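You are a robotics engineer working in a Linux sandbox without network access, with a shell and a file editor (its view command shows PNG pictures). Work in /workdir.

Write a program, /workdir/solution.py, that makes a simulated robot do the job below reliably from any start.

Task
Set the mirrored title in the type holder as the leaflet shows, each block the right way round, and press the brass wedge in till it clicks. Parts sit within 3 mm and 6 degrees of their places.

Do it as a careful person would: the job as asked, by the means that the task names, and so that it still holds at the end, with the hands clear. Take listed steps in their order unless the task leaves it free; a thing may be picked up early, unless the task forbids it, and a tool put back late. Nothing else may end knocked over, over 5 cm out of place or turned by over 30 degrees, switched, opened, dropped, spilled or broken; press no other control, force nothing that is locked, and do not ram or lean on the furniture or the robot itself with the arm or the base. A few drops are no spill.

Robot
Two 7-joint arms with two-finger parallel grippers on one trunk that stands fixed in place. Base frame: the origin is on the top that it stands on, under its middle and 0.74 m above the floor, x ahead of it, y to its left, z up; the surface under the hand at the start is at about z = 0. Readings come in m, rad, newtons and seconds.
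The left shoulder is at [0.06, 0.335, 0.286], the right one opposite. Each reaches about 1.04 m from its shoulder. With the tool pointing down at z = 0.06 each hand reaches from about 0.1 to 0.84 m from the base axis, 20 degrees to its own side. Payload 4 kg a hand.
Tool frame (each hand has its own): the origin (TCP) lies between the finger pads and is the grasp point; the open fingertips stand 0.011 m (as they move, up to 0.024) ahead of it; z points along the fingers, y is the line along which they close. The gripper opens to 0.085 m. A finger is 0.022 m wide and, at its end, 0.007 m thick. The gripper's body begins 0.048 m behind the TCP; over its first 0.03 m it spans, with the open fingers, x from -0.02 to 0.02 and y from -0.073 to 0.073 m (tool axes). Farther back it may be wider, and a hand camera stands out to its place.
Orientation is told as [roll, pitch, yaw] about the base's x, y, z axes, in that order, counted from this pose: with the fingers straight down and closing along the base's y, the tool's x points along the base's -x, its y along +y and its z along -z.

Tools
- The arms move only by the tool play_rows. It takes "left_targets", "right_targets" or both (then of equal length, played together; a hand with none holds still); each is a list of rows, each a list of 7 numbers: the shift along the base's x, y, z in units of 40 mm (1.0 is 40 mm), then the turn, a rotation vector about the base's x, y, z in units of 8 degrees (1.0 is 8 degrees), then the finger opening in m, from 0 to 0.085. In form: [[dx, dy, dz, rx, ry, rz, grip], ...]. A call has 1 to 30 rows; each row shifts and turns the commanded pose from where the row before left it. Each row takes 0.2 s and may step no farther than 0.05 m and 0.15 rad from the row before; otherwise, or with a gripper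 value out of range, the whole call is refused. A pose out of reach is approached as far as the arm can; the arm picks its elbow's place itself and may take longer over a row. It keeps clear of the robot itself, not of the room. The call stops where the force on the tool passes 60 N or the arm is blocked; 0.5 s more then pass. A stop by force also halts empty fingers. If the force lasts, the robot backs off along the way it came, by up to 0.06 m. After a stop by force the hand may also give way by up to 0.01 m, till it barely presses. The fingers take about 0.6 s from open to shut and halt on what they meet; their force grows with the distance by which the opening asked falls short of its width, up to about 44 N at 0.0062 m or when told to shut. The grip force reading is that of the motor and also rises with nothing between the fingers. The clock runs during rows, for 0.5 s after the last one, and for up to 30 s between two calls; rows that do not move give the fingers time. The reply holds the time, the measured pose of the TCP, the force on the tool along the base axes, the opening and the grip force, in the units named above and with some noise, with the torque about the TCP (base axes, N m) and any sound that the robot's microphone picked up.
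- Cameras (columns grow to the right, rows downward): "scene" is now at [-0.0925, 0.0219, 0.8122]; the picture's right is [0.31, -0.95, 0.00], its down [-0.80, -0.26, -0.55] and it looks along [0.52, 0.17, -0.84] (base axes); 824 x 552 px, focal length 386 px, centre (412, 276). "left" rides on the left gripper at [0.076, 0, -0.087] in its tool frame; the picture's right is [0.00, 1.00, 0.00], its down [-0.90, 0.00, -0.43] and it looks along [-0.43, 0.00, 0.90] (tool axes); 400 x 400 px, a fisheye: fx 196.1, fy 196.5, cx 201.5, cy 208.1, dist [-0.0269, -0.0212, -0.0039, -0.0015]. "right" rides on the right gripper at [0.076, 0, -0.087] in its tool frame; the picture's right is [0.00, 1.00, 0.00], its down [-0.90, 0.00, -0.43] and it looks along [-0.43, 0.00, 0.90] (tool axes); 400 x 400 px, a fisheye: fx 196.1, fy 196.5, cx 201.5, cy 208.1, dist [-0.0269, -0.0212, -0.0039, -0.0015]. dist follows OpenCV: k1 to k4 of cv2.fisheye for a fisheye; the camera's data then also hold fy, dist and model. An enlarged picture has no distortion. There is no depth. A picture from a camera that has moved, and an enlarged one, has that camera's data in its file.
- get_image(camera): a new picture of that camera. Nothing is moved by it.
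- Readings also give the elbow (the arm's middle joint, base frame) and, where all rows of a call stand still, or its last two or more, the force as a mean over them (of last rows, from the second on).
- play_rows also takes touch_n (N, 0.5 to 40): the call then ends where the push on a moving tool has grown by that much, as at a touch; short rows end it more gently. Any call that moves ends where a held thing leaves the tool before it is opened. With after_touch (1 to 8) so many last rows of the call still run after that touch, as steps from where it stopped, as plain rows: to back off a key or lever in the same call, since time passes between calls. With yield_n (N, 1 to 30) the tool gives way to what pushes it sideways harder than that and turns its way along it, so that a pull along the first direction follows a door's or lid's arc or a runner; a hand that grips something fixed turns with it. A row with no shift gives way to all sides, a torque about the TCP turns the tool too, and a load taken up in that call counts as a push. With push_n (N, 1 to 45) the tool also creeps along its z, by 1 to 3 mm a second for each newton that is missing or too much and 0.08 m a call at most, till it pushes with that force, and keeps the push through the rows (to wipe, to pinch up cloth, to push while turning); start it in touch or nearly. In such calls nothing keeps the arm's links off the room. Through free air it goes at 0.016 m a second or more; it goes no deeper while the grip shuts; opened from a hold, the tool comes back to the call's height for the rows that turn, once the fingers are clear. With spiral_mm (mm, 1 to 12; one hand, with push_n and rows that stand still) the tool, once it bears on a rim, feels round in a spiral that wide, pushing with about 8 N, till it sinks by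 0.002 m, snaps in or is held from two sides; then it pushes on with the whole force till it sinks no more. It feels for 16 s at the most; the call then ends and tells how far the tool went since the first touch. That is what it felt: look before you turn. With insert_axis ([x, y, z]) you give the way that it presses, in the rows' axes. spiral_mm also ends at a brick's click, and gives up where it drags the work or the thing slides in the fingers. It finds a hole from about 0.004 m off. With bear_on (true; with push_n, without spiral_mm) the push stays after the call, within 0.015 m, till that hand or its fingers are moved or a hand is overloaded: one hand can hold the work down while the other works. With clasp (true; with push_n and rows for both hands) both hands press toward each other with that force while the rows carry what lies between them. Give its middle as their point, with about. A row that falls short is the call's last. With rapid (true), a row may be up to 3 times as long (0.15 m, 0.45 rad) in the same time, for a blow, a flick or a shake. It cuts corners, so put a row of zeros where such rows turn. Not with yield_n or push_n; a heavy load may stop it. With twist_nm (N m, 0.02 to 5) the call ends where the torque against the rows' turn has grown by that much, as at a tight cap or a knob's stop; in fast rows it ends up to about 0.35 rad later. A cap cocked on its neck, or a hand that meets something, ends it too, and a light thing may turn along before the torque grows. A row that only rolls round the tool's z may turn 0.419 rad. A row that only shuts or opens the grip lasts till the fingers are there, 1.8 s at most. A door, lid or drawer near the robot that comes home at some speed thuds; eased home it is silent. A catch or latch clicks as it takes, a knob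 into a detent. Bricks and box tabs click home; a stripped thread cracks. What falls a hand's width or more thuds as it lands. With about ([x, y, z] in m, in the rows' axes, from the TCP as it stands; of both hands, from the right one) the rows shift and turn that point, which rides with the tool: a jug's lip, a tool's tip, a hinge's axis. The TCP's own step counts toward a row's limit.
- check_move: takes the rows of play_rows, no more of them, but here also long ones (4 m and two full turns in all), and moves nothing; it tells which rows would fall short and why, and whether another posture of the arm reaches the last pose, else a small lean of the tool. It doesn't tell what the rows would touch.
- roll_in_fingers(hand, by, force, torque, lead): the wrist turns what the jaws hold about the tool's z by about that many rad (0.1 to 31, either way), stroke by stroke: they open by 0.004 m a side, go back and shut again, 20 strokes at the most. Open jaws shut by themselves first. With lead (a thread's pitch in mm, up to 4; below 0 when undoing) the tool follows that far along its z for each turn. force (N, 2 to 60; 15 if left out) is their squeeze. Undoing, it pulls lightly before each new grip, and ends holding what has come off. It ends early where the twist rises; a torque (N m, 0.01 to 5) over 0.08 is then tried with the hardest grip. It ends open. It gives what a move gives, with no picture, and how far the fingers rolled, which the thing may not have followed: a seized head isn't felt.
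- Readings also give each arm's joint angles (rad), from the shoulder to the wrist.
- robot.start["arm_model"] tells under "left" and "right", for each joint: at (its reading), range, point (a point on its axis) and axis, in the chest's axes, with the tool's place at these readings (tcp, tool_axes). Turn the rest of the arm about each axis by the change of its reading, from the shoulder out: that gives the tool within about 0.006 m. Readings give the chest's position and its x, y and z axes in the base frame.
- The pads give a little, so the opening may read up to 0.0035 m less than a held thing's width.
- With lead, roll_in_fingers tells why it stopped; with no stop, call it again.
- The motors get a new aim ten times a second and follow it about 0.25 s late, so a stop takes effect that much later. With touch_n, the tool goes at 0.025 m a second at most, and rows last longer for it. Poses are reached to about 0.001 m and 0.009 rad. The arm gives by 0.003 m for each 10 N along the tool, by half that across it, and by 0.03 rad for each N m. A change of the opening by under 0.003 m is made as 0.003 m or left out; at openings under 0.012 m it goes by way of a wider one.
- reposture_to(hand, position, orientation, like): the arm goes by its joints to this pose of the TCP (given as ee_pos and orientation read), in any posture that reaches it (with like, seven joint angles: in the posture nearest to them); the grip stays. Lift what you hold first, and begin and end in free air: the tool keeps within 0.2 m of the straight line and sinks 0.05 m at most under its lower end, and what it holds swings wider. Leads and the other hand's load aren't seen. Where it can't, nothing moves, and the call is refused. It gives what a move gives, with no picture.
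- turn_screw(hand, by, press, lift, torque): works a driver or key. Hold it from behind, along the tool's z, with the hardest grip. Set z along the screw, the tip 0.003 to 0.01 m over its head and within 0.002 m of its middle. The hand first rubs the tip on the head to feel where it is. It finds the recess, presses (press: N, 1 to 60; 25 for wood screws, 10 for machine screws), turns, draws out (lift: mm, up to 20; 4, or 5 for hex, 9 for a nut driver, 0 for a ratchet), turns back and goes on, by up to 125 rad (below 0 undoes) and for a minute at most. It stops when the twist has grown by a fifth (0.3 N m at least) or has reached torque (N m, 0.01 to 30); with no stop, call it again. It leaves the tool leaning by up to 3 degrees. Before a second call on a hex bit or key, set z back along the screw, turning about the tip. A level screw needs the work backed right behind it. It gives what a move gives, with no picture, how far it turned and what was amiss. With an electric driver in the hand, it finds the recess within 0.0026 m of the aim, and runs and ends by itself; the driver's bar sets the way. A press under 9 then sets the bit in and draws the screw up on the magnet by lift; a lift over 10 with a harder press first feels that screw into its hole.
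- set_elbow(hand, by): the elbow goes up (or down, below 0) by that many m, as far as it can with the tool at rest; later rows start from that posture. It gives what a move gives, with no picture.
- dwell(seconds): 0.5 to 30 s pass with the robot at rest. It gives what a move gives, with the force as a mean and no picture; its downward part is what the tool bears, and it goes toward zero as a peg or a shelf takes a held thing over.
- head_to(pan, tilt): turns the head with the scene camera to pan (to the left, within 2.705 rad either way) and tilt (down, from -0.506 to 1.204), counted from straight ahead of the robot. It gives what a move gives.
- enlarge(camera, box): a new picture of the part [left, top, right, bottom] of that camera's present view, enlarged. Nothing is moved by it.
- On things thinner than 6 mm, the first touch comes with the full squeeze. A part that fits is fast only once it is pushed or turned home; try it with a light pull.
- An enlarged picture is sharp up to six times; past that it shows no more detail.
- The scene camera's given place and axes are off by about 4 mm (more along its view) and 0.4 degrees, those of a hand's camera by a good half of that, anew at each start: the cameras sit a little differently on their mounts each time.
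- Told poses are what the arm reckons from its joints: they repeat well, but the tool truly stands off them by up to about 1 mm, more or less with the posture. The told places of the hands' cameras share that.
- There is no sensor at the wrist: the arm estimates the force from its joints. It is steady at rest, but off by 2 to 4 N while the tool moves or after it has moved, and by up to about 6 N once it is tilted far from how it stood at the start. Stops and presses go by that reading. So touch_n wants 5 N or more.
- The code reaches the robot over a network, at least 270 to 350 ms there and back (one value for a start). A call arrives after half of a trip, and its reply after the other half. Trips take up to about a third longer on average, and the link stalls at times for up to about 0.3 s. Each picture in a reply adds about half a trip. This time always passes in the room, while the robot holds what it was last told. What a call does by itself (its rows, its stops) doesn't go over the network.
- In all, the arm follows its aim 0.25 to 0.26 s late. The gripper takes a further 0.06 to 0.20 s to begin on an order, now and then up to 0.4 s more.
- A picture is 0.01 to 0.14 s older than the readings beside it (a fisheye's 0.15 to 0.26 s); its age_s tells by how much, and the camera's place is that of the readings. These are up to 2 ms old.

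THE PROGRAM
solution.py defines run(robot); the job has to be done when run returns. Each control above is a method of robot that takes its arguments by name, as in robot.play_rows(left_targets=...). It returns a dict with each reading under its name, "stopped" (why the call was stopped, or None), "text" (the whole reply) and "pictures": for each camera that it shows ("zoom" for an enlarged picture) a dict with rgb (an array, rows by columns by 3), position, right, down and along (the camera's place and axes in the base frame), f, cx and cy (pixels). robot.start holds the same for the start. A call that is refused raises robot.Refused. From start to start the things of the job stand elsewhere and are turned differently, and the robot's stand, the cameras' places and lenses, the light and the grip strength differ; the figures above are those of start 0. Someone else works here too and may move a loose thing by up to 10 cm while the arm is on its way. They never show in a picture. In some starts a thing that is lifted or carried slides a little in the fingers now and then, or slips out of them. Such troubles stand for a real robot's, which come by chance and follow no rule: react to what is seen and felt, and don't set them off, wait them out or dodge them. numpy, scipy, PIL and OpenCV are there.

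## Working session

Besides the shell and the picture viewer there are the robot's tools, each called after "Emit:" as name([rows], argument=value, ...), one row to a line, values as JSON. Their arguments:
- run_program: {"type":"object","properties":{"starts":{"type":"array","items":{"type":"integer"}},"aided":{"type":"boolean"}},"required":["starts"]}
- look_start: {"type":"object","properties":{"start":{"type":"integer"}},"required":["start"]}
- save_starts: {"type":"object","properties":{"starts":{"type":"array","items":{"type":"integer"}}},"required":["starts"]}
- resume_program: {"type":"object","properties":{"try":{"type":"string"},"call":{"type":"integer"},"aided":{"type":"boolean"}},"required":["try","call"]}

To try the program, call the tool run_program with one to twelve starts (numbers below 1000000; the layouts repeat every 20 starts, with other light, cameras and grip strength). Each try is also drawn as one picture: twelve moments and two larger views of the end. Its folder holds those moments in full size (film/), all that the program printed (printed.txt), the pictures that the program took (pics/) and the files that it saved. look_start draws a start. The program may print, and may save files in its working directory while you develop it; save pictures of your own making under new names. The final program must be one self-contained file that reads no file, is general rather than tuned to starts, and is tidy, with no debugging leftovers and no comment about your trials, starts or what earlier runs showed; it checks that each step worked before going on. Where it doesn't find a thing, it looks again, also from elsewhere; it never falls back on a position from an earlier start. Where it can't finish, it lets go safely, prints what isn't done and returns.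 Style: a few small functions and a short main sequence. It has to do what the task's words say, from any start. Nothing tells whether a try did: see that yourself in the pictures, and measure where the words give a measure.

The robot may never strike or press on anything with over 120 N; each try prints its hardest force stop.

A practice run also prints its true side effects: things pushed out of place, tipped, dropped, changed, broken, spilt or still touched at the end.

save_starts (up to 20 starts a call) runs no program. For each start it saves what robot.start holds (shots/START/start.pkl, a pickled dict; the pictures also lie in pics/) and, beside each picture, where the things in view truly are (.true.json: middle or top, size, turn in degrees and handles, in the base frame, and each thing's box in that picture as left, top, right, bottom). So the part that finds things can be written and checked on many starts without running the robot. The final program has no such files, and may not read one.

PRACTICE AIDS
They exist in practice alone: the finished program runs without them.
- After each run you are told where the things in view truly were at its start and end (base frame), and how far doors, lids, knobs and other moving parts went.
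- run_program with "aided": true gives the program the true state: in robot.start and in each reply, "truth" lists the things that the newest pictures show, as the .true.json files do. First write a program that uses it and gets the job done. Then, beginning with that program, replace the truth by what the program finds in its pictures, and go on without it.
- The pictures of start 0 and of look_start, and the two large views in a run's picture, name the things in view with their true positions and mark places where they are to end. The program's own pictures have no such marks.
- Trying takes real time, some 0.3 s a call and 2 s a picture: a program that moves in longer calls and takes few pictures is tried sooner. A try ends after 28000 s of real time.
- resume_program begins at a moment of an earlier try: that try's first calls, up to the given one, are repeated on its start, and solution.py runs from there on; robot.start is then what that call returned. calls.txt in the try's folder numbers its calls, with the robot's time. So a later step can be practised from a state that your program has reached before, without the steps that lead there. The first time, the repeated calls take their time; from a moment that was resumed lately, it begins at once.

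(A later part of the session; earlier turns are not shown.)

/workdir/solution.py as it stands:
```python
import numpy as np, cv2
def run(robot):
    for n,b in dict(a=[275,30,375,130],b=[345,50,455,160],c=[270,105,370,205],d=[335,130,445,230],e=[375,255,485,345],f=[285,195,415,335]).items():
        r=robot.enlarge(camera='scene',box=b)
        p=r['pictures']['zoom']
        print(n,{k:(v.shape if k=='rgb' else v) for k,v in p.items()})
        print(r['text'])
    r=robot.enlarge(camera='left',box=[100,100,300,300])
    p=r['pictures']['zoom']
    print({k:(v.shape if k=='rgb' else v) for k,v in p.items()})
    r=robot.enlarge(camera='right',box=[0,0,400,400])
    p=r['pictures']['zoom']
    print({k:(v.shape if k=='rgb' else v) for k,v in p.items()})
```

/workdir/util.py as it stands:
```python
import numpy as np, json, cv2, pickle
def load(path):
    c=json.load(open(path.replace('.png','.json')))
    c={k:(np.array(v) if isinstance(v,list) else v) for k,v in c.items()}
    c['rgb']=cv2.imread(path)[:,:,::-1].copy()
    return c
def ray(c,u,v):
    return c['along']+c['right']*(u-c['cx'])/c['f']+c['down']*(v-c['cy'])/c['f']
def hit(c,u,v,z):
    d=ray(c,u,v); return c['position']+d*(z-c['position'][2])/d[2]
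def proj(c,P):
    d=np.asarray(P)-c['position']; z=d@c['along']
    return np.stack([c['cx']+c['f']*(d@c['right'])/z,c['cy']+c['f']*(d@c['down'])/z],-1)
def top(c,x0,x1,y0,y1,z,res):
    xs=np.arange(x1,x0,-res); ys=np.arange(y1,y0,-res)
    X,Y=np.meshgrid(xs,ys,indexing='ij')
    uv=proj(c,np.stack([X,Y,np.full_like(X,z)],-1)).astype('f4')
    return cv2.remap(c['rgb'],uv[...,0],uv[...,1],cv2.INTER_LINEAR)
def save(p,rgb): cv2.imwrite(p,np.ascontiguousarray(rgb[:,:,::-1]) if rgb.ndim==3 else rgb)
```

View /workdir/v/a.png

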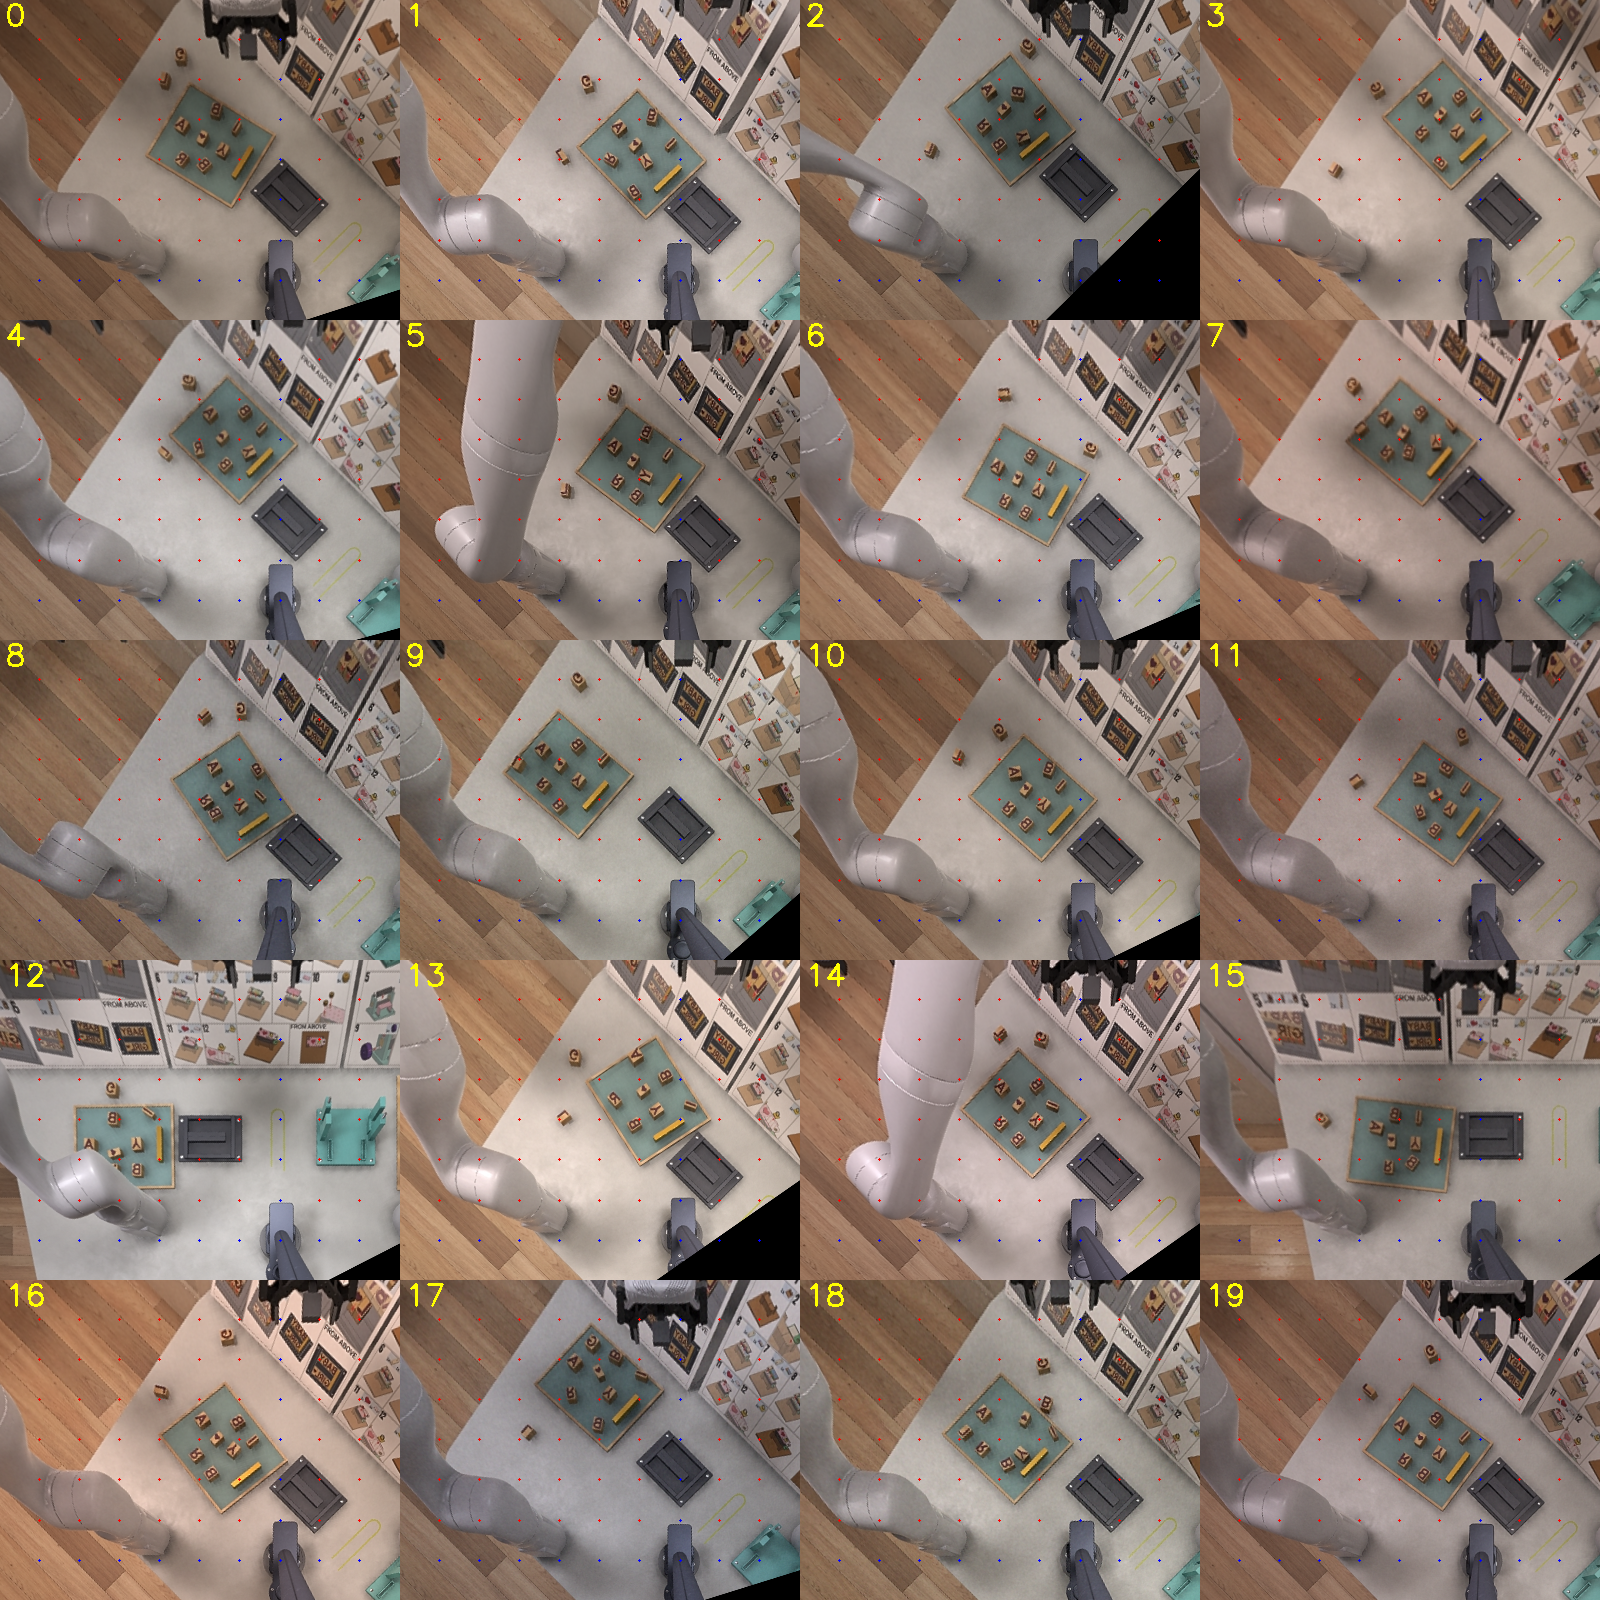

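```bash
cd /workdir; cat > base.py <<'E'
import numpy as np, cv2, pickle, time
from scipy.spatial.transform import Rotation as Rot
R0=np.diag([-1.,1,-1])
def axes(yaw,lean=0): return Rot.from_euler('xyz',[0,lean,yaw]).as_matrix()@R0
def wrap(a): return (a+np.pi)%(2*np.pi)-np.pi
class Arm:
    def __init__(s,robot,side,st):
        s.robot,s.side,s.st=robot,side,st; s.grip=0.085
        s.sh=np.array([.06,.33 if side=='left' else -.33])
    def get(s,k): return np.array(s.st[s.side+'_'+k])
    @property
    def p(s): return s.get('ee_pos')
    @property
    def R(s): return Rot.from_euler('xyz',s.get('orientation')).as_matrix()@R0
    def play(s,rows,**kw):
        for i in range(0,len(rows),30):
            t=time.time()
            r=s.robot.play_rows(**{s.side+'_targets':[list(map(float,x)) for x in rows[i:i+30]]},**kw)
            s.st.update(r)
            print(s.side,'t',r['time_s'],'p',s.p,'o',s.get('orientation'),'q',s.get('joint angles'),'F',s.get('wrist_force'),'op',s.get('opening'),s.get('grip_force'),r['stopped'],list(r['pictures']),round(time.time()-t,1))
            if r['stopped']: break
        return r
    def go(s,p,yaw,lean=0,grip=None,step=.03,hold=0,**kw):
        if grip is not None: s.grip=grip
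        p=np.array(p,float); p0=s.p; Rc=s.R
        _,l0,y0=s.get('orientation')
        az=lambda q:np.arctan2(q[1]-s.sh[1],q[0]-s.sh[0])
        a0,a1=az(p0),az(p)
        r0=(y0-a0)%(2*np.pi); r1=(yaw-a1)%(2*np.pi)
        dy=r1-r0+a1-a0
        n=int(max(1,np.ceil(np.linalg.norm(p-p0)/step),np.ceil((abs(dy)+abs(lean-l0))/.13)))
        rows=[];pc=p0
        for k in range(1,n+1):
            t=k/n; pn=p0+(p-p0)*t; Rn=axes(y0+dy*t,l0+(lean-l0)*t)
            rows.append([*((pn-pc)/.04),*(Rot.from_matrix(Rn@Rc.T).as_rotvec()/np.radians(8)),s.grip]); pc,Rc=pn,Rn
        rows+=[[0]*6+[s.grip]]*hold
        r=s.play(rows,**kw)
        print('   err',np.round((s.p-p)*1000,1),np.round(np.degrees(Rot.from_matrix(s.R@Rc.T).as_rotvec()),2))
        return r
    def zoom(s,P,half,tag=''):
        p,R=s.p,s.R
        d=R.T@(np.array(P)-p)-[.076,0,-.087]
        x,y,z=d@[0,1,0],d@[-.9033,0,-.429],d@[-.429,0,.9033]
        th=np.arctan2(np.hypot(x,y),z); k=196*th*(1-.027*th**2)/max(1e-9,np.hypot(x,y))
        u,v=201.5+k*x,208.1+k*y; h=196*half/np.linalg.norm(d)
        r=s.robot.enlarge(camera=s.side,box=[int(max(0,u-h)),int(max(0,v-h)),int(min(400,u+h)),int(min(400,v+h))])
        z=r['pictures']['zoom']; z=dict(z,tp=p,tR=R,tag=tag,truth=r.get('truth'),side=s.side)
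        LOG.append(z); pickle.dump(LOG,open('log.pkl','wb'))
        return z
LOG=[]
E
cat base.py > solution.py; cat >> solution.py <<'E'
def run(robot):
    st=dict(robot.start); L=Arm(robot,'left',st); R=Arm(robot,'right',st)
    truth=robot.start['truth']; print(type(truth))
    things=truth['things'] if isinstance(truth,dict) else truth
    r=R.go([.33,-.12,.5],0); print(r['text']); print(r.keys())
    H=np.array([.2,-.022,.01])
    L.go([.36,.2,.25],np.radians(45))
    for yaw,z,off in [(45,.12,.04),(45,.06,.0),(90,.09,.03),(135,.09,.03),(180,.09,.03),(225,.12,.04),(225,.06,0),(225,.06,.076),(270,.09,.03)]:
        y=np.radians(yaw)
        L.go([H[0]+off*np.cos(y),H[1]+off*np.sin(y),z],y,hold=2)
        L.zoom(H,.085,'holder')
        L.zoom(H,.05,'holder')
    L.go([.3,.1,.12],np.radians(200))
    for t in things:
        if t['name'] in('type block','locking wedge'):
            c=np.array(t['centre']); y=np.radians(t['yaw'])
            az=np.arctan2(c[1]-.33,c[0]-.06)
            if np.cos(y-az)<0: y+=np.pi
            if abs(wrap(y-az))<.3: y+=np.pi
            L.go([c[0]+.076*np.cos(y),c[1]+.076*np.sin(y),.075],y,hold=2)
            L.zoom(c+[0,0,.011],.022 if t['name']=='type block' else .05,'top %s'%t)
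            L.go([c[0],c[1],.065],y,hold=2)
            L.zoom(c+[0,0,.005],.026 if t['name']=='type block' else .05,'obl %s'%t)
E
```

```text
(no output)
```

Emit:
run_program(starts=[0], aided=true)

```text
start 0: the program ran to its end; ended at 113 s after 71 calls; force stops 0; side effects: none; picture: runs/004_start0/film.png
truly, at the start (base frame, m): type block middle [0.311, 0.137, 0.018], turned 61.0 degrees; type block middle [0.408, 0.153, 0.018], turned -106.0 degrees; type block middle [0.372, 0.236, 0.018], turned -124.0 degrees; type block middle [0.276, 0.182, 0.018], turned -138.0 degrees; type block middle [0.342, 0.186, 0.018], turned -118.0 degrees; type block middle [0.487, 0.279, 0.012], turned -104.0 degrees; type block middle [0.29, 0.236, 0.018], turned -128.0 degrees; type block middle [0.366, 0.103, 0.018], turned -121.0 degrees; type block middle [0.546, 0.24, 0.012], turned 86.0 degrees; locking wedge middle [0.282, 0.089, 0.017], turned -122.0 degrees; type board middle [0.331, 0.169, 0.005], turned -122.0 degrees; leaflet middle [0.618, 0.004, 0.133], turned -135.0 degrees; leaflet middle [0.314, -0.3, 0.133], turned -135.0 degrees; tie ribbon middle [0.084, -0.148, 0.001]
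truly, at the end (base frame, m): type block middle [0.311, 0.137, 0.018], turned 61.0 degrees; type block middle [0.408, 0.153, 0.018], turned -106.0 degrees; type block middle [0.396, 0.196, 0.018], turned -121.0 degrees; type block middle [0.276, 0.182, 0.018], turned -138.0 degrees; type block middle [0.342, 0.186, 0.018], turned -118.0 degrees; type block middle [0.487, 0.279, 0.012], turned -104.0 degrees; type block middle [0.29, 0.236, 0.018], turned -128.0 degrees; type block middle [0.366, 0.103, 0.018], turned -121.0 degrees; type block middle [0.546, 0.24, 0.012], turned 86.0 degrees; locking wedge middle [0.282, 0.089, 0.017], turned -122.0 degrees; type board middle [0.331, 0.169, 0.005], turned -122.0 degrees; tie ribbon middle [0.084, -0.148, 0.001]; leaflet middle [0.618, 0.004, 0.133], turned -135.0 degrees; leaflet middle [0.314, -0.3, 0.133], turned -135.0 degrees
. ] [ 0.08 -0.09 -0.  ]
left t 75.8 p [0.3777 0.2532 0.0744] o [-0.005  0.003  1.082] q [-0.061  0.489 -0.382  2.21   0.367  0.497  1.456] F [-1.  -1.7 -0.9] op 0.0853 0.0 None [] 0.6
   err [ 0.   0.1 -0.6] [-0.29 -0.17 -0.01]
left t 78.3 p [0.3422 0.186  0.0659] o [ 0.    -0.003  1.08 ] q [ 0.23   0.49  -0.318  2.248  0.354  0.45   1.227] F [1.5 2.9 0.5] op 0.0853 0.1 None [] 0.5
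   err [0.2 0.  0.9] [ 0.15 -0.08 -0.12]
left t 81.7 p [0.5049 0.3529 0.0745] o [0.003 0.004 1.323] q [-0.276  0.658 -0.328  1.817  0.3    0.719  1.6  ] F [-0.4  0.5 -0.1] op 0.0853 0.0 None [] 0.7
   err [-0.5  0.2 -0.5] [-0.18  0.22 -0.2 ]
left t 84.1 p [0.4873 0.2787 0.0648] o [-0.003 -0.002  1.328] q [-0.093  0.648 -0.307  1.885  0.309  0.651  1.412] F [-0.6  2.1  0.1] op 0.0853 0.0 None [] 0.5
   err [ 0.3 -0.3 -0.2] [ 0.07 -0.19  0.09]
left t 87.1 p [0.3365 0.2962 0.0751] o [-0.002 -0.004  0.915] q [-0.199  0.426 -0.407  2.356  0.415  0.421  1.67 ] F [ 2.  -0.1 -0.3] op 0.0853 0.0 None [] 0.6
   err [-0.3  0.3  0.1] [ 0.11 -0.23  0.43]
left t 89.6 p [0.2901 0.2361 0.0647] o [0.003 0.005 0.907] q [ 0.103  0.417 -0.349  2.452  0.431  0.328  1.4  ] F [ 0.   2.1 -0.7] op 0.0853 0.0 None [] 0.4
   err [ 0.1  0.1 -0.3] [-0.12  0.31 -0.03]
left t 96.8 p [0.3267 0.0385 0.075 ] o [ 2.000e-03  0.000e+00 -2.117e+00] q [ 1.251  0.602  0.6    2.016 -0.532  0.681 -1.332] F [-0.8  1.7  0.1] op 0.0853 0.1 None [] 1.5
   err [-0.2  0.6  0. ] [-0.06 -0.1  -0.3 ]
left t 99.2 p [0.366  0.1026 0.0649] o [ 0.     0.    -2.112] q [ 1.04   0.597  0.565  2.07  -0.545  0.621 -1.129] F [-1.4 -0.4 -1.3] op 0.0853 0.0 None [] 0.4
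   err [ 0.  -0.4 -0.1] [ 0.    0.   -0.01]
left t 102.5 p [0.5411 0.1644 0.0749] o [-0.005 -0.002 -1.637] q [ 0.744  0.815  0.702  1.613 -0.618  0.951 -1.328] F [-0.2  0.3 -0.2] op 0.0853 0.3 None [] 0.6
   err [ 0.4  0.2 -0.1] [-0.09  0.29  0.21]
left t 104.9 p [0.5458 0.2399 0.0657] o [ 0.005  0.002 -1.639] q [ 0.599  0.798  0.679  1.684 -0.62   0.881 -1.164] F [-1.1 -0.1  0.2] op 0.0853 0.0 None [] 0.5
   err [-0.2 -0.1  0.7] [ 0.09 -0.29  0.09]
left t 109.4 p [0.2414 0.0242 0.0743] o [ 2.000e-03 -2.000e-03 -2.136e+00] q [ 1.475  0.543  0.604  2.147 -0.545  0.604 -1.484] F [ 1.3  0.5 -0.5] op 0.0853 0.0 None [] 0.9
   err [-0.3 -0.3 -0.7] [-0.16 -0.04 -0.38]
left t 111.8 p [0.2816 0.0884 0.0652] o [ 2.000e-03  0.000e+00 -2.127e+00] q [ 1.244  0.52   0.562  2.241 -0.565  0.517 -1.255] F [-1.  -1.2  0. ] op 0.0853 0.0 None [] 0.5
   err [-0.4 -0.6  0.2] [-0.06 -0.1   0.13]
```

```bash
cd /workdir; head -c 4500 runs/004_start0/printed.txt; ls runs/004_start0; python -c "
from util import *
L=pickle.load(open('runs/004_start0/log.pkl','rb'))
print(len(L)); print([round(z['f']) for z in L])
ims=[z['rgb'] for z in L]
save('v/a.png',np.vstack([np.hstack([ims[i] for i in r]) for r in [(0,1,2,3),(4,6,8,16),(10,12,14,15)]]))
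save('v/b.png',np.vstack([np.hstack(ims[18+k:22+k]) for k in range(0,20,4)]))
"
```

```text
<class 'list'>
right t 3.1 p [ 0.3296 -0.1204  0.4999] o [ 0.002  0.    -0.003] q [ 0.653  0.106 -0.003  1.122  0.     1.911  2.482] F [ 0.4 -0.1 -1.3] op 0.0853 0.0 None [] 0.8
   err [-0.4 -0.4 -0.1] [ 0.11 -0.   -0.17]
time_s: 3.1
left_ee_pos: [0.4837, 0.4986, 0.3162]
left_orientation: [0.001, 0.0, -0.002]
left_wrist_force: [0.0, -0.1, 0.0]
left_ft_torque: [0.01, -0.01, -0.01]
left_opening: 0.0853
left_grip_force: 0.1
left_joint angles: [0.026, 0.384, 0.614, 1.407, -0.22, 1.421, -2.555]
left_elbow: [0.2211, 0.3319, 0.6751]
right_ee_pos: [0.3296, -0.1204, 0.4999]
right_orientation: [0.002, 0.0, -0.003]
right_wrist_force: [0.4, -0.1, -1.3]
right_ft_torque: [0.07, 0.07, 0.09]
right_opening: 0.0853
right_grip_force: 0.0
right_joint angles: [0.653, 0.106, -0.003, 1.122, 0.0, 1.911, 2.482]
right_elbow: [0.0989, -0.3071, 0.7038]
right joints allow a turn about the tool's z of: [5.585, -0.524]
chest position: [-0.0001, 0.0001, 0.2858]
chest axes: [[1.0, 0.0, 0.0], [0.0, 1.0, 0.0], [0.0, 0.0, 1.0]]
head pan, tilt: [0.312, 0.99]
dict_keys(['stopped', 'text', 'time_s', 'left_ee_pos', 'left_orientation', 'left_wrist_force', 'left_ft_torque', 'left_opening', 'left_grip_force', 'left_joint angles', 'left_elbow', 'right_ee_pos', 'right_orientation', 'right_wrist_force', 'right_ft_torque', 'right_opening', 'right_grip_force', 'right_joint angles', 'right_elbow', "right joints allow a turn about the tool's z of", 'chest position', 'chest axes', 'head pan, tilt', 'truth', 'pictures'])
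left t 9.9 p [0.3964 0.2917 0.2713] o [0.00e+00 2.00e-03 2.45e+00] q [ 0.035  0.119 -0.084  1.855  0.01   1.166  0.571] F [1.  1.2 0.7] op 0.0853 0.0 None [] 1.6
left t 13.4 p [0.3589 0.2016 0.2519] o [ 0.    -0.002  0.784] q [ 0.094  0.124 -0.344  1.925  0.049  1.101  1.901] F [ 0.2 -0.8 -0.8] op 0.0853 0.1 None [] 0.9
   err [-1.1  1.6  1.9] [ 0.08 -0.08 -0.08]
left t 16.6 p [0.2286 0.0065 0.1192] o [-0.002  0.002  0.789] q [ 0.759  0.447 -0.435  2.042  0.283  0.707  0.979] F [0.1 0.4 0.3] op 0.0853 0.1 None [] 0.6
   err [ 0.3  0.2 -0.8] [-0.16 -0.    0.21]
left t 19.6 p [ 0.1998 -0.0214  0.0603] o [-0.002  0.002  0.789] q [ 0.935  0.592 -0.351  2.059  0.375  0.548  0.799] F [-1.   0.   0.3] op 0.0853 0.1 None [] 0.5
   err [-0.2  0.6  0.3] [-0.16 -0.    0.21]
left t 23.3 p [0.1996 0.0076 0.0897] o [ 0.005 -0.002  1.569] q [ 1.018  0.463 -0.182  2.119  0.141  0.576  0.274] F [ 0.4  0.  -0.9] op 0.0853 0.1 None [] 0.7
   err [-0.4 -0.4 -0.3] [ 0.11  0.29 -0.1 ]
left t 27.2 p [ 0.1787 -0.0011  0.0896] o [-0.003 -0.003  2.356] q [ 1.279  0.45   0.073  2.124 -0.056  0.572 -0.38 ] F [0.7 1.6 0. ] op 0.0853 0.0 None [] 0.6
   err [-0.1 -0.3 -0.4] [ 0.24 -0.   -0.01]
left t 30.9 p [ 0.1704 -0.022   0.0899] o [ 5.000e-03  2.000e-03 -3.142e+00] q [ 1.478  0.478  0.286  2.084 -0.23   0.602 -1.031] F [ 0.7  0.8 -0.6] op 0.0853 0.1 None [] 0.7
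   err [ 0.4 -0.  -0.1] [-0.29 -0.11 -0.02]
left t 34.8 p [ 0.1718 -0.0495  0.1209] o [-4.000e-03 -2.000e-03 -2.356e+00] q [ 1.66   0.489  0.525  1.963 -0.344  0.78  -1.721] F [ 0.2 -0.1 -1.6] op 0.0853 0.1 None [] 0.7
   err [0.1 0.8 0.9] [0.08 0.24 0.01]
left t 37.9 p [ 0.1997 -0.0218  0.0598] o [-4.000e-03 -2.000e-03 -2.358e+00] q [ 1.499  0.585  0.431  2.075 -0.443  0.574 -1.536] F [ 0.3 -1.9  0.7] op 0.0853 0.0 None [] 0.4
   err [-0.3  0.2 -0.2] [ 0.08  0.24 -0.1 ]
left t 40.9 p [ 0.1464 -0.076   0.0598] o [ 0.     0.007 -2.358] q [ 1.679  0.641  0.457  1.953 -0.44   0.651 -1.73 ] F [1.  1.9 1. ] op 0.0853 0.1 None [] 0.5
   err [ 0.1 -0.3 -0.2] [ 0.28 -0.28 -0.1 ]
left t 44.8 p [ 0.2001 -0.0525  0.0906] o [ 0.003 -0.005 -1.571] q [ 1.721  0.613  0.726  1.97  -0.579  0.768 -2.225] F [-0.2 -1.4 -1.2] op 0.0853 0.0 None [] 0.7
   err [ 0.1 -0.5  0.6] [-0.29 -0.17 -0.01]
left t 48.7 p [0.3005 0.0997 0.1199] o [ 2.000e-03  6.000e-03 -2.791e+00] q [ 1.107  0.363  0.438  2.164 -0.244  0.658 -0.85 ] F [ 0.9  0.6 -0.5] op 0.0853 0.2 None [] 0.7
   err [ 0.5 -0.3 -0.1] [ 0.01 -0.36  0.09]
left t 51.2 p [0.2741 0.0706 0.0738] o [ 2.000e-03 -5.000e-03 -2.074e+00] q [ 1.292  0.506  0.56   2.206 -0.522  0.555 -1.405] F [-0.1 -0.1  0.4] op 0.0853 0.1 None [] 0.5
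   err [-0.1  0.1 -1.2] [-0.31  0.04  0.17]
left t 53.5 p [0.3108 0.1369 0.0652] o [-5.000e-03  2.000e-03 -2.074e+00] q [ 1.049  0.501  0.525  2.267 -0.525  0.496 -1.173] F [-0.8 -1.5 -0.6] op 0.0853 0.0 None [] 0.4
   err [-0.2 -0.1  0.2] [0.24 0.2  0.17]
left t 56.2 p [0.3875 0.0799 0.0753] o [ 0.     0.    -1.855] q [ 1.073  0.63   0.613  1.958 -0.539  0.721 -1.419] Fcalls.txt
film
film.png
log.pkl
pics
printed.txt
solution.py
38
[345, 694, 270, 571, 293, 610, 291, 610, 293, 616, 348, 703, 270, 570, 93, 355, 292, 615, 908, 1114, 924, 1114, 931, 1114, 943, 1114, 925, 1114, 970, 1152, 921, 1114, 925, 1114, 970, 1152, 337, 540]
```

View /workdir/v/a.png

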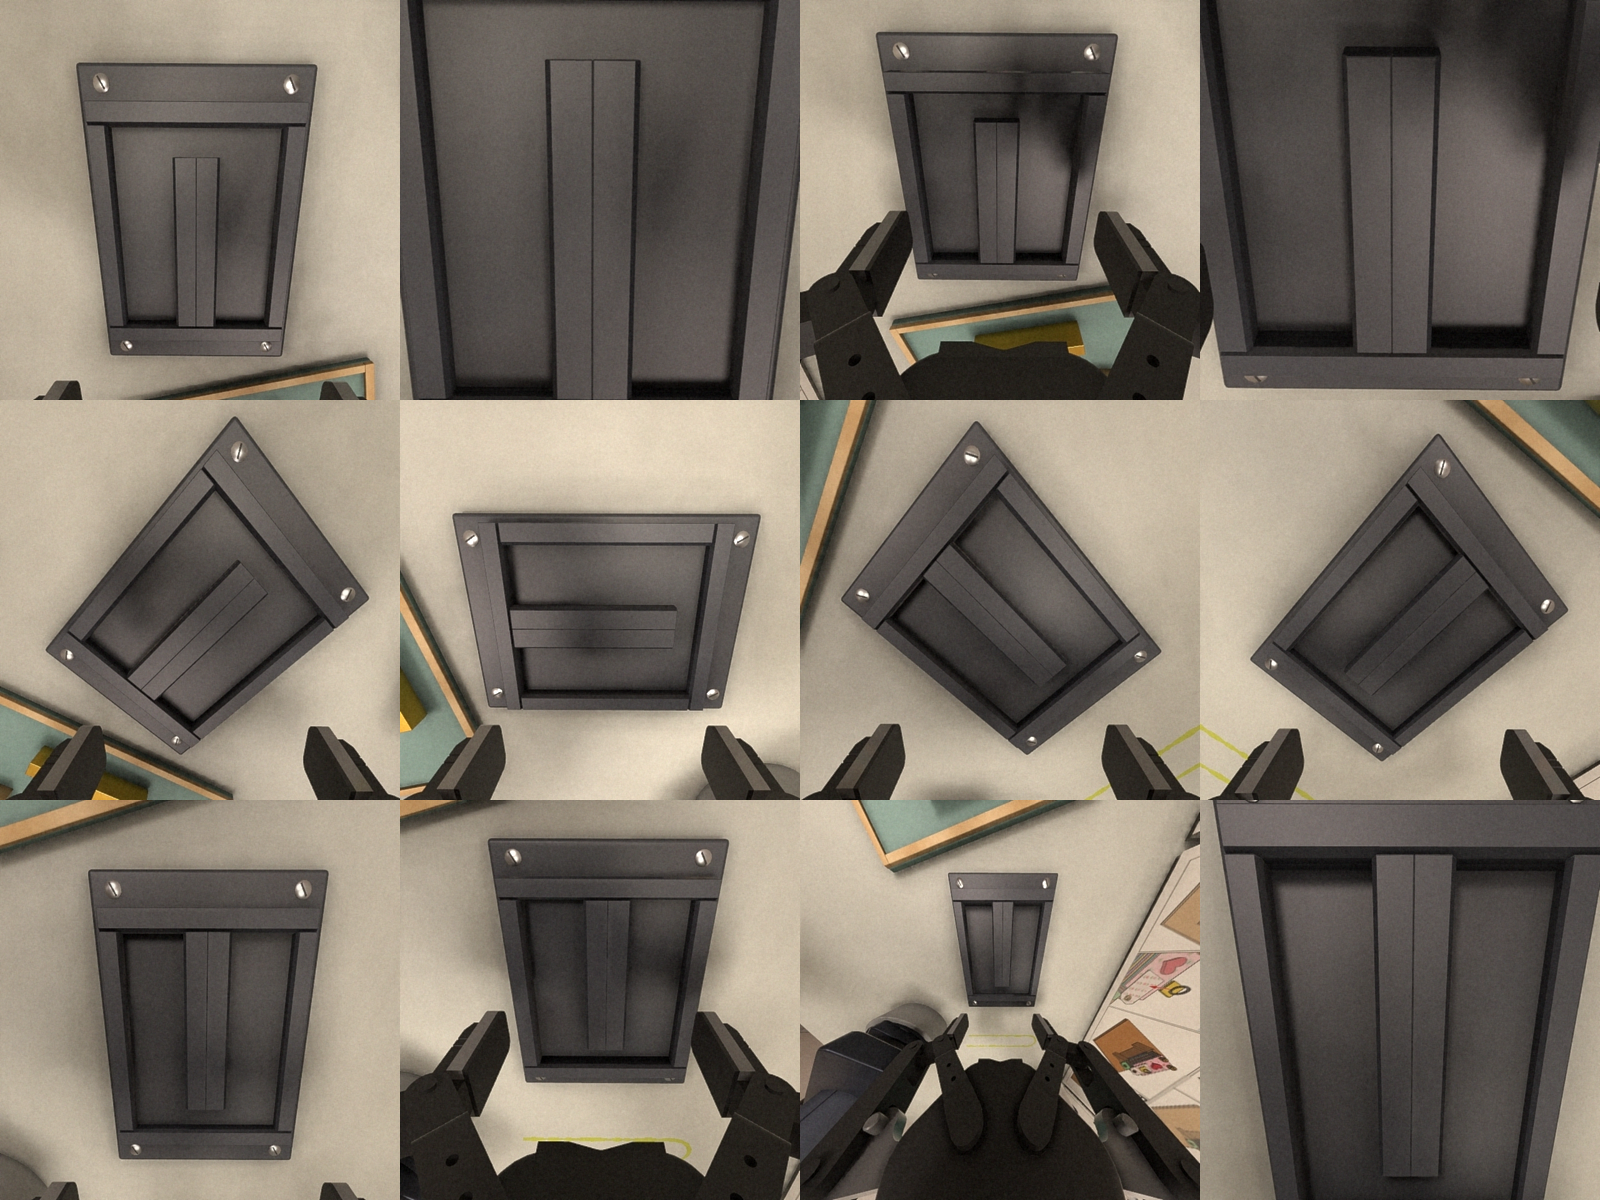

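View /workdir/v/b.png

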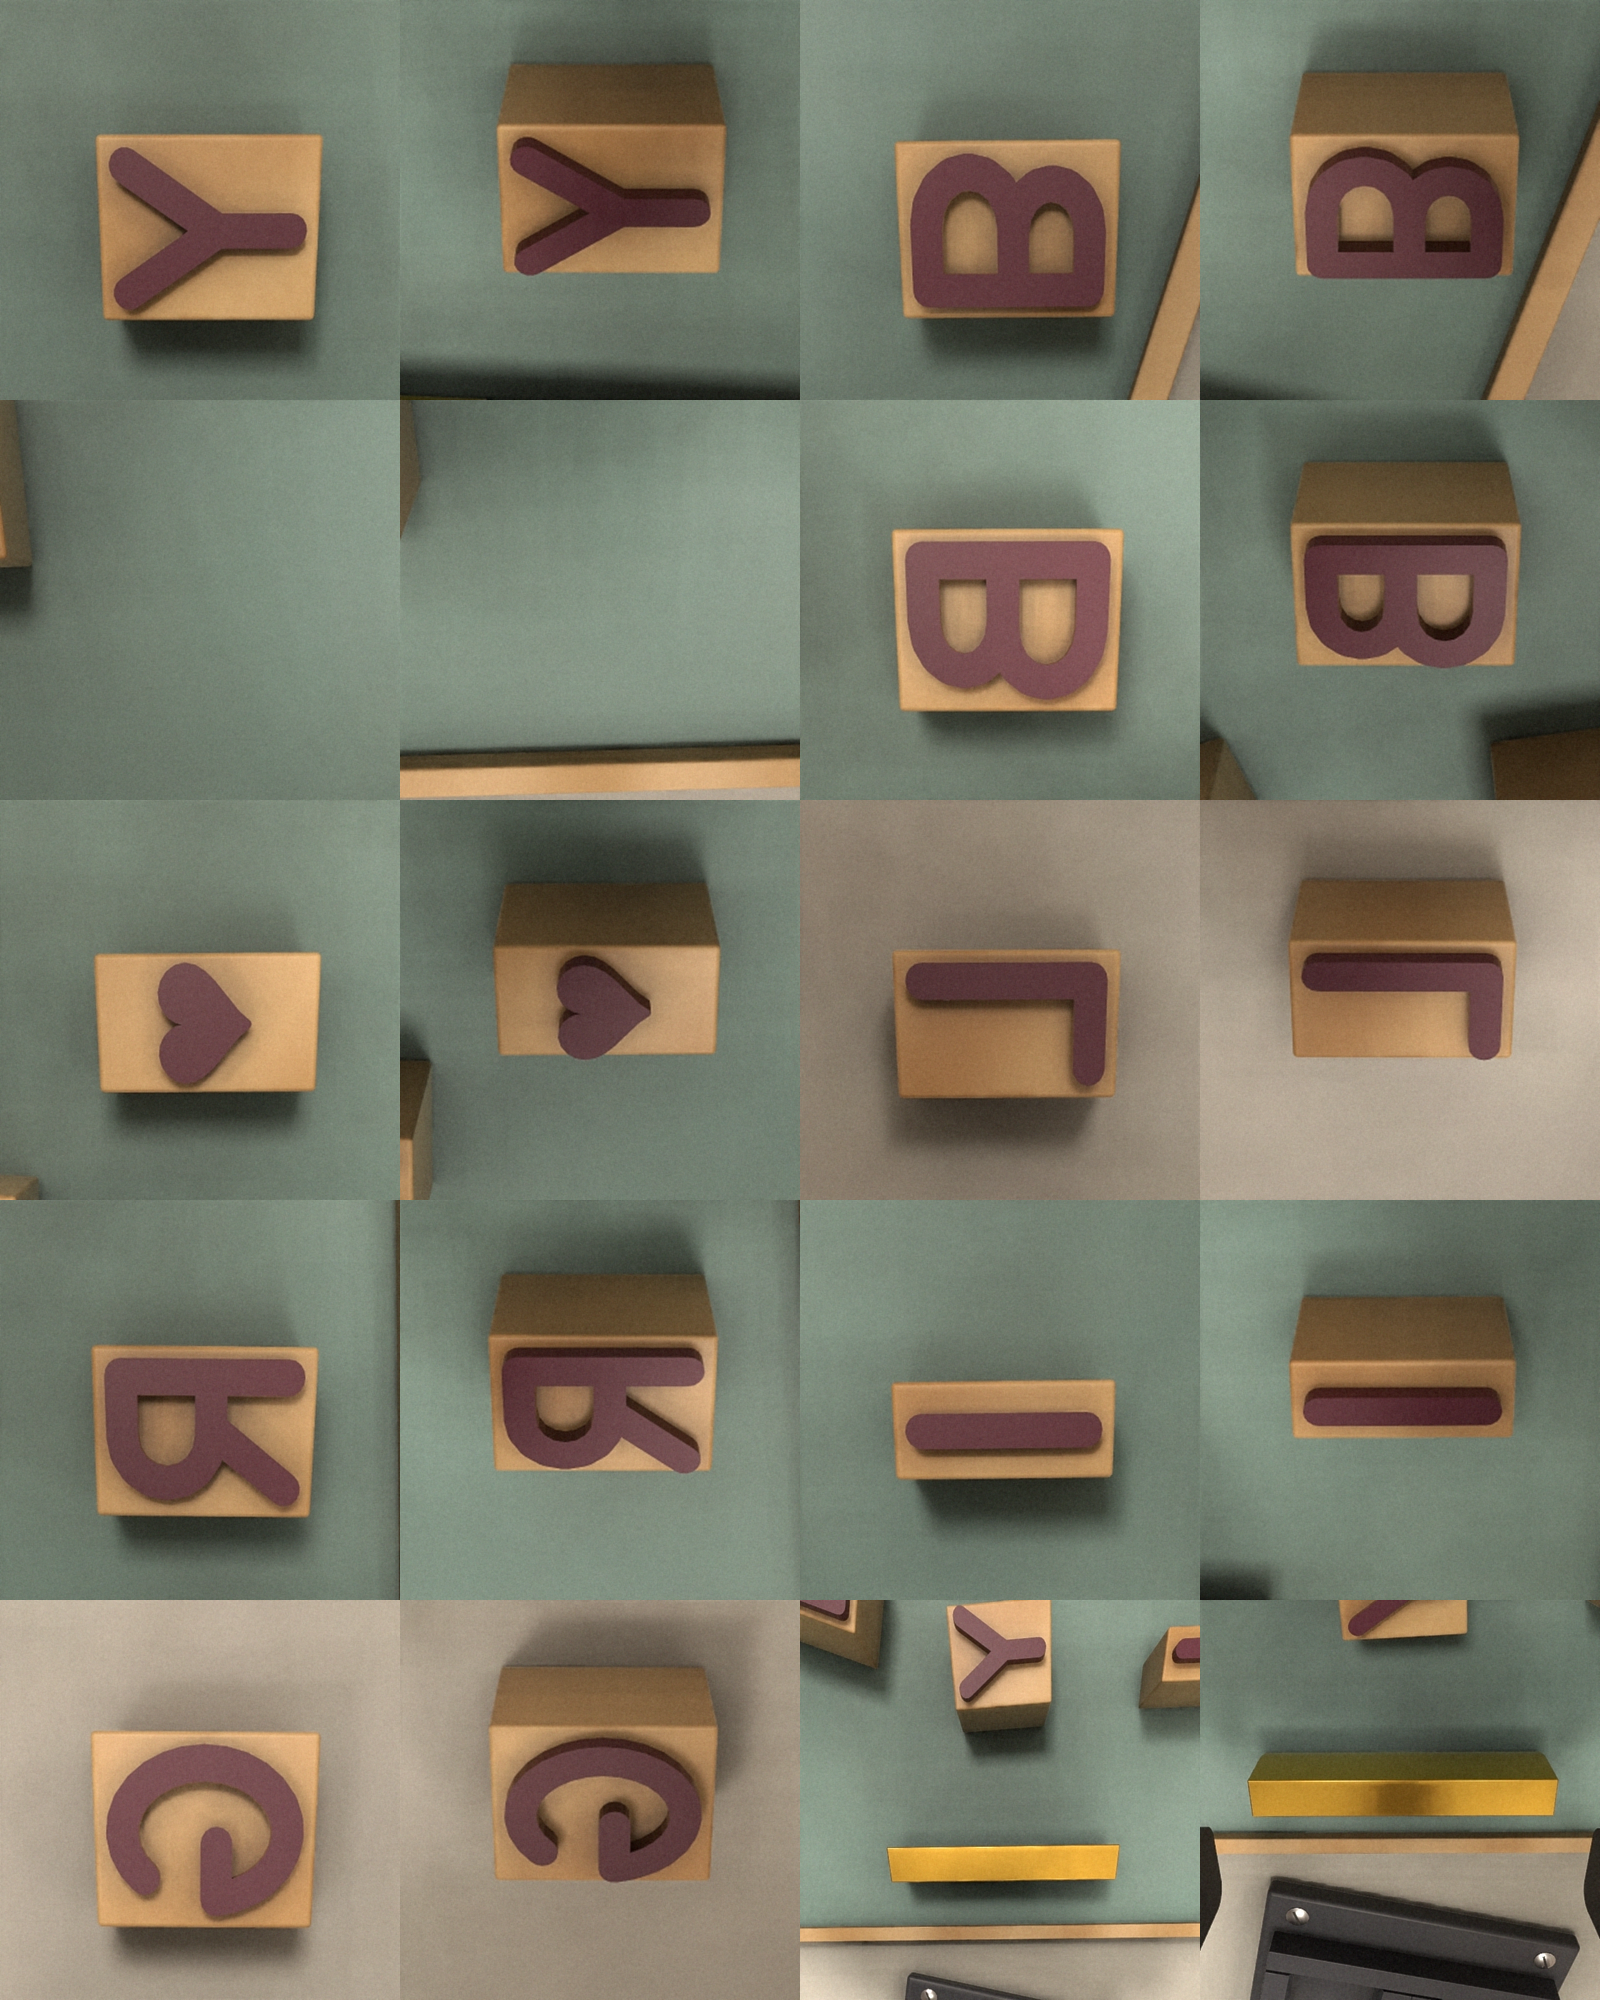

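```bash
cd /workdir; python -c "
from util import *
L=pickle.load(open('runs/004_start0/log.pkl','rb'))
def enh(im): return (np.clip(im/130.,0,1)**.7*255).astype('u1')
ims=[cv2.resize(enh(L[i]['rgb']),None,fx=2,fy=2,interpolation=cv2.INTER_CUBIC) for i in (3,7,13,15)]
save('v/a.png',np.vstack([np.hstack(ims[:2]),np.hstack(ims[2:])]))
"
```

```text
(no output)
```

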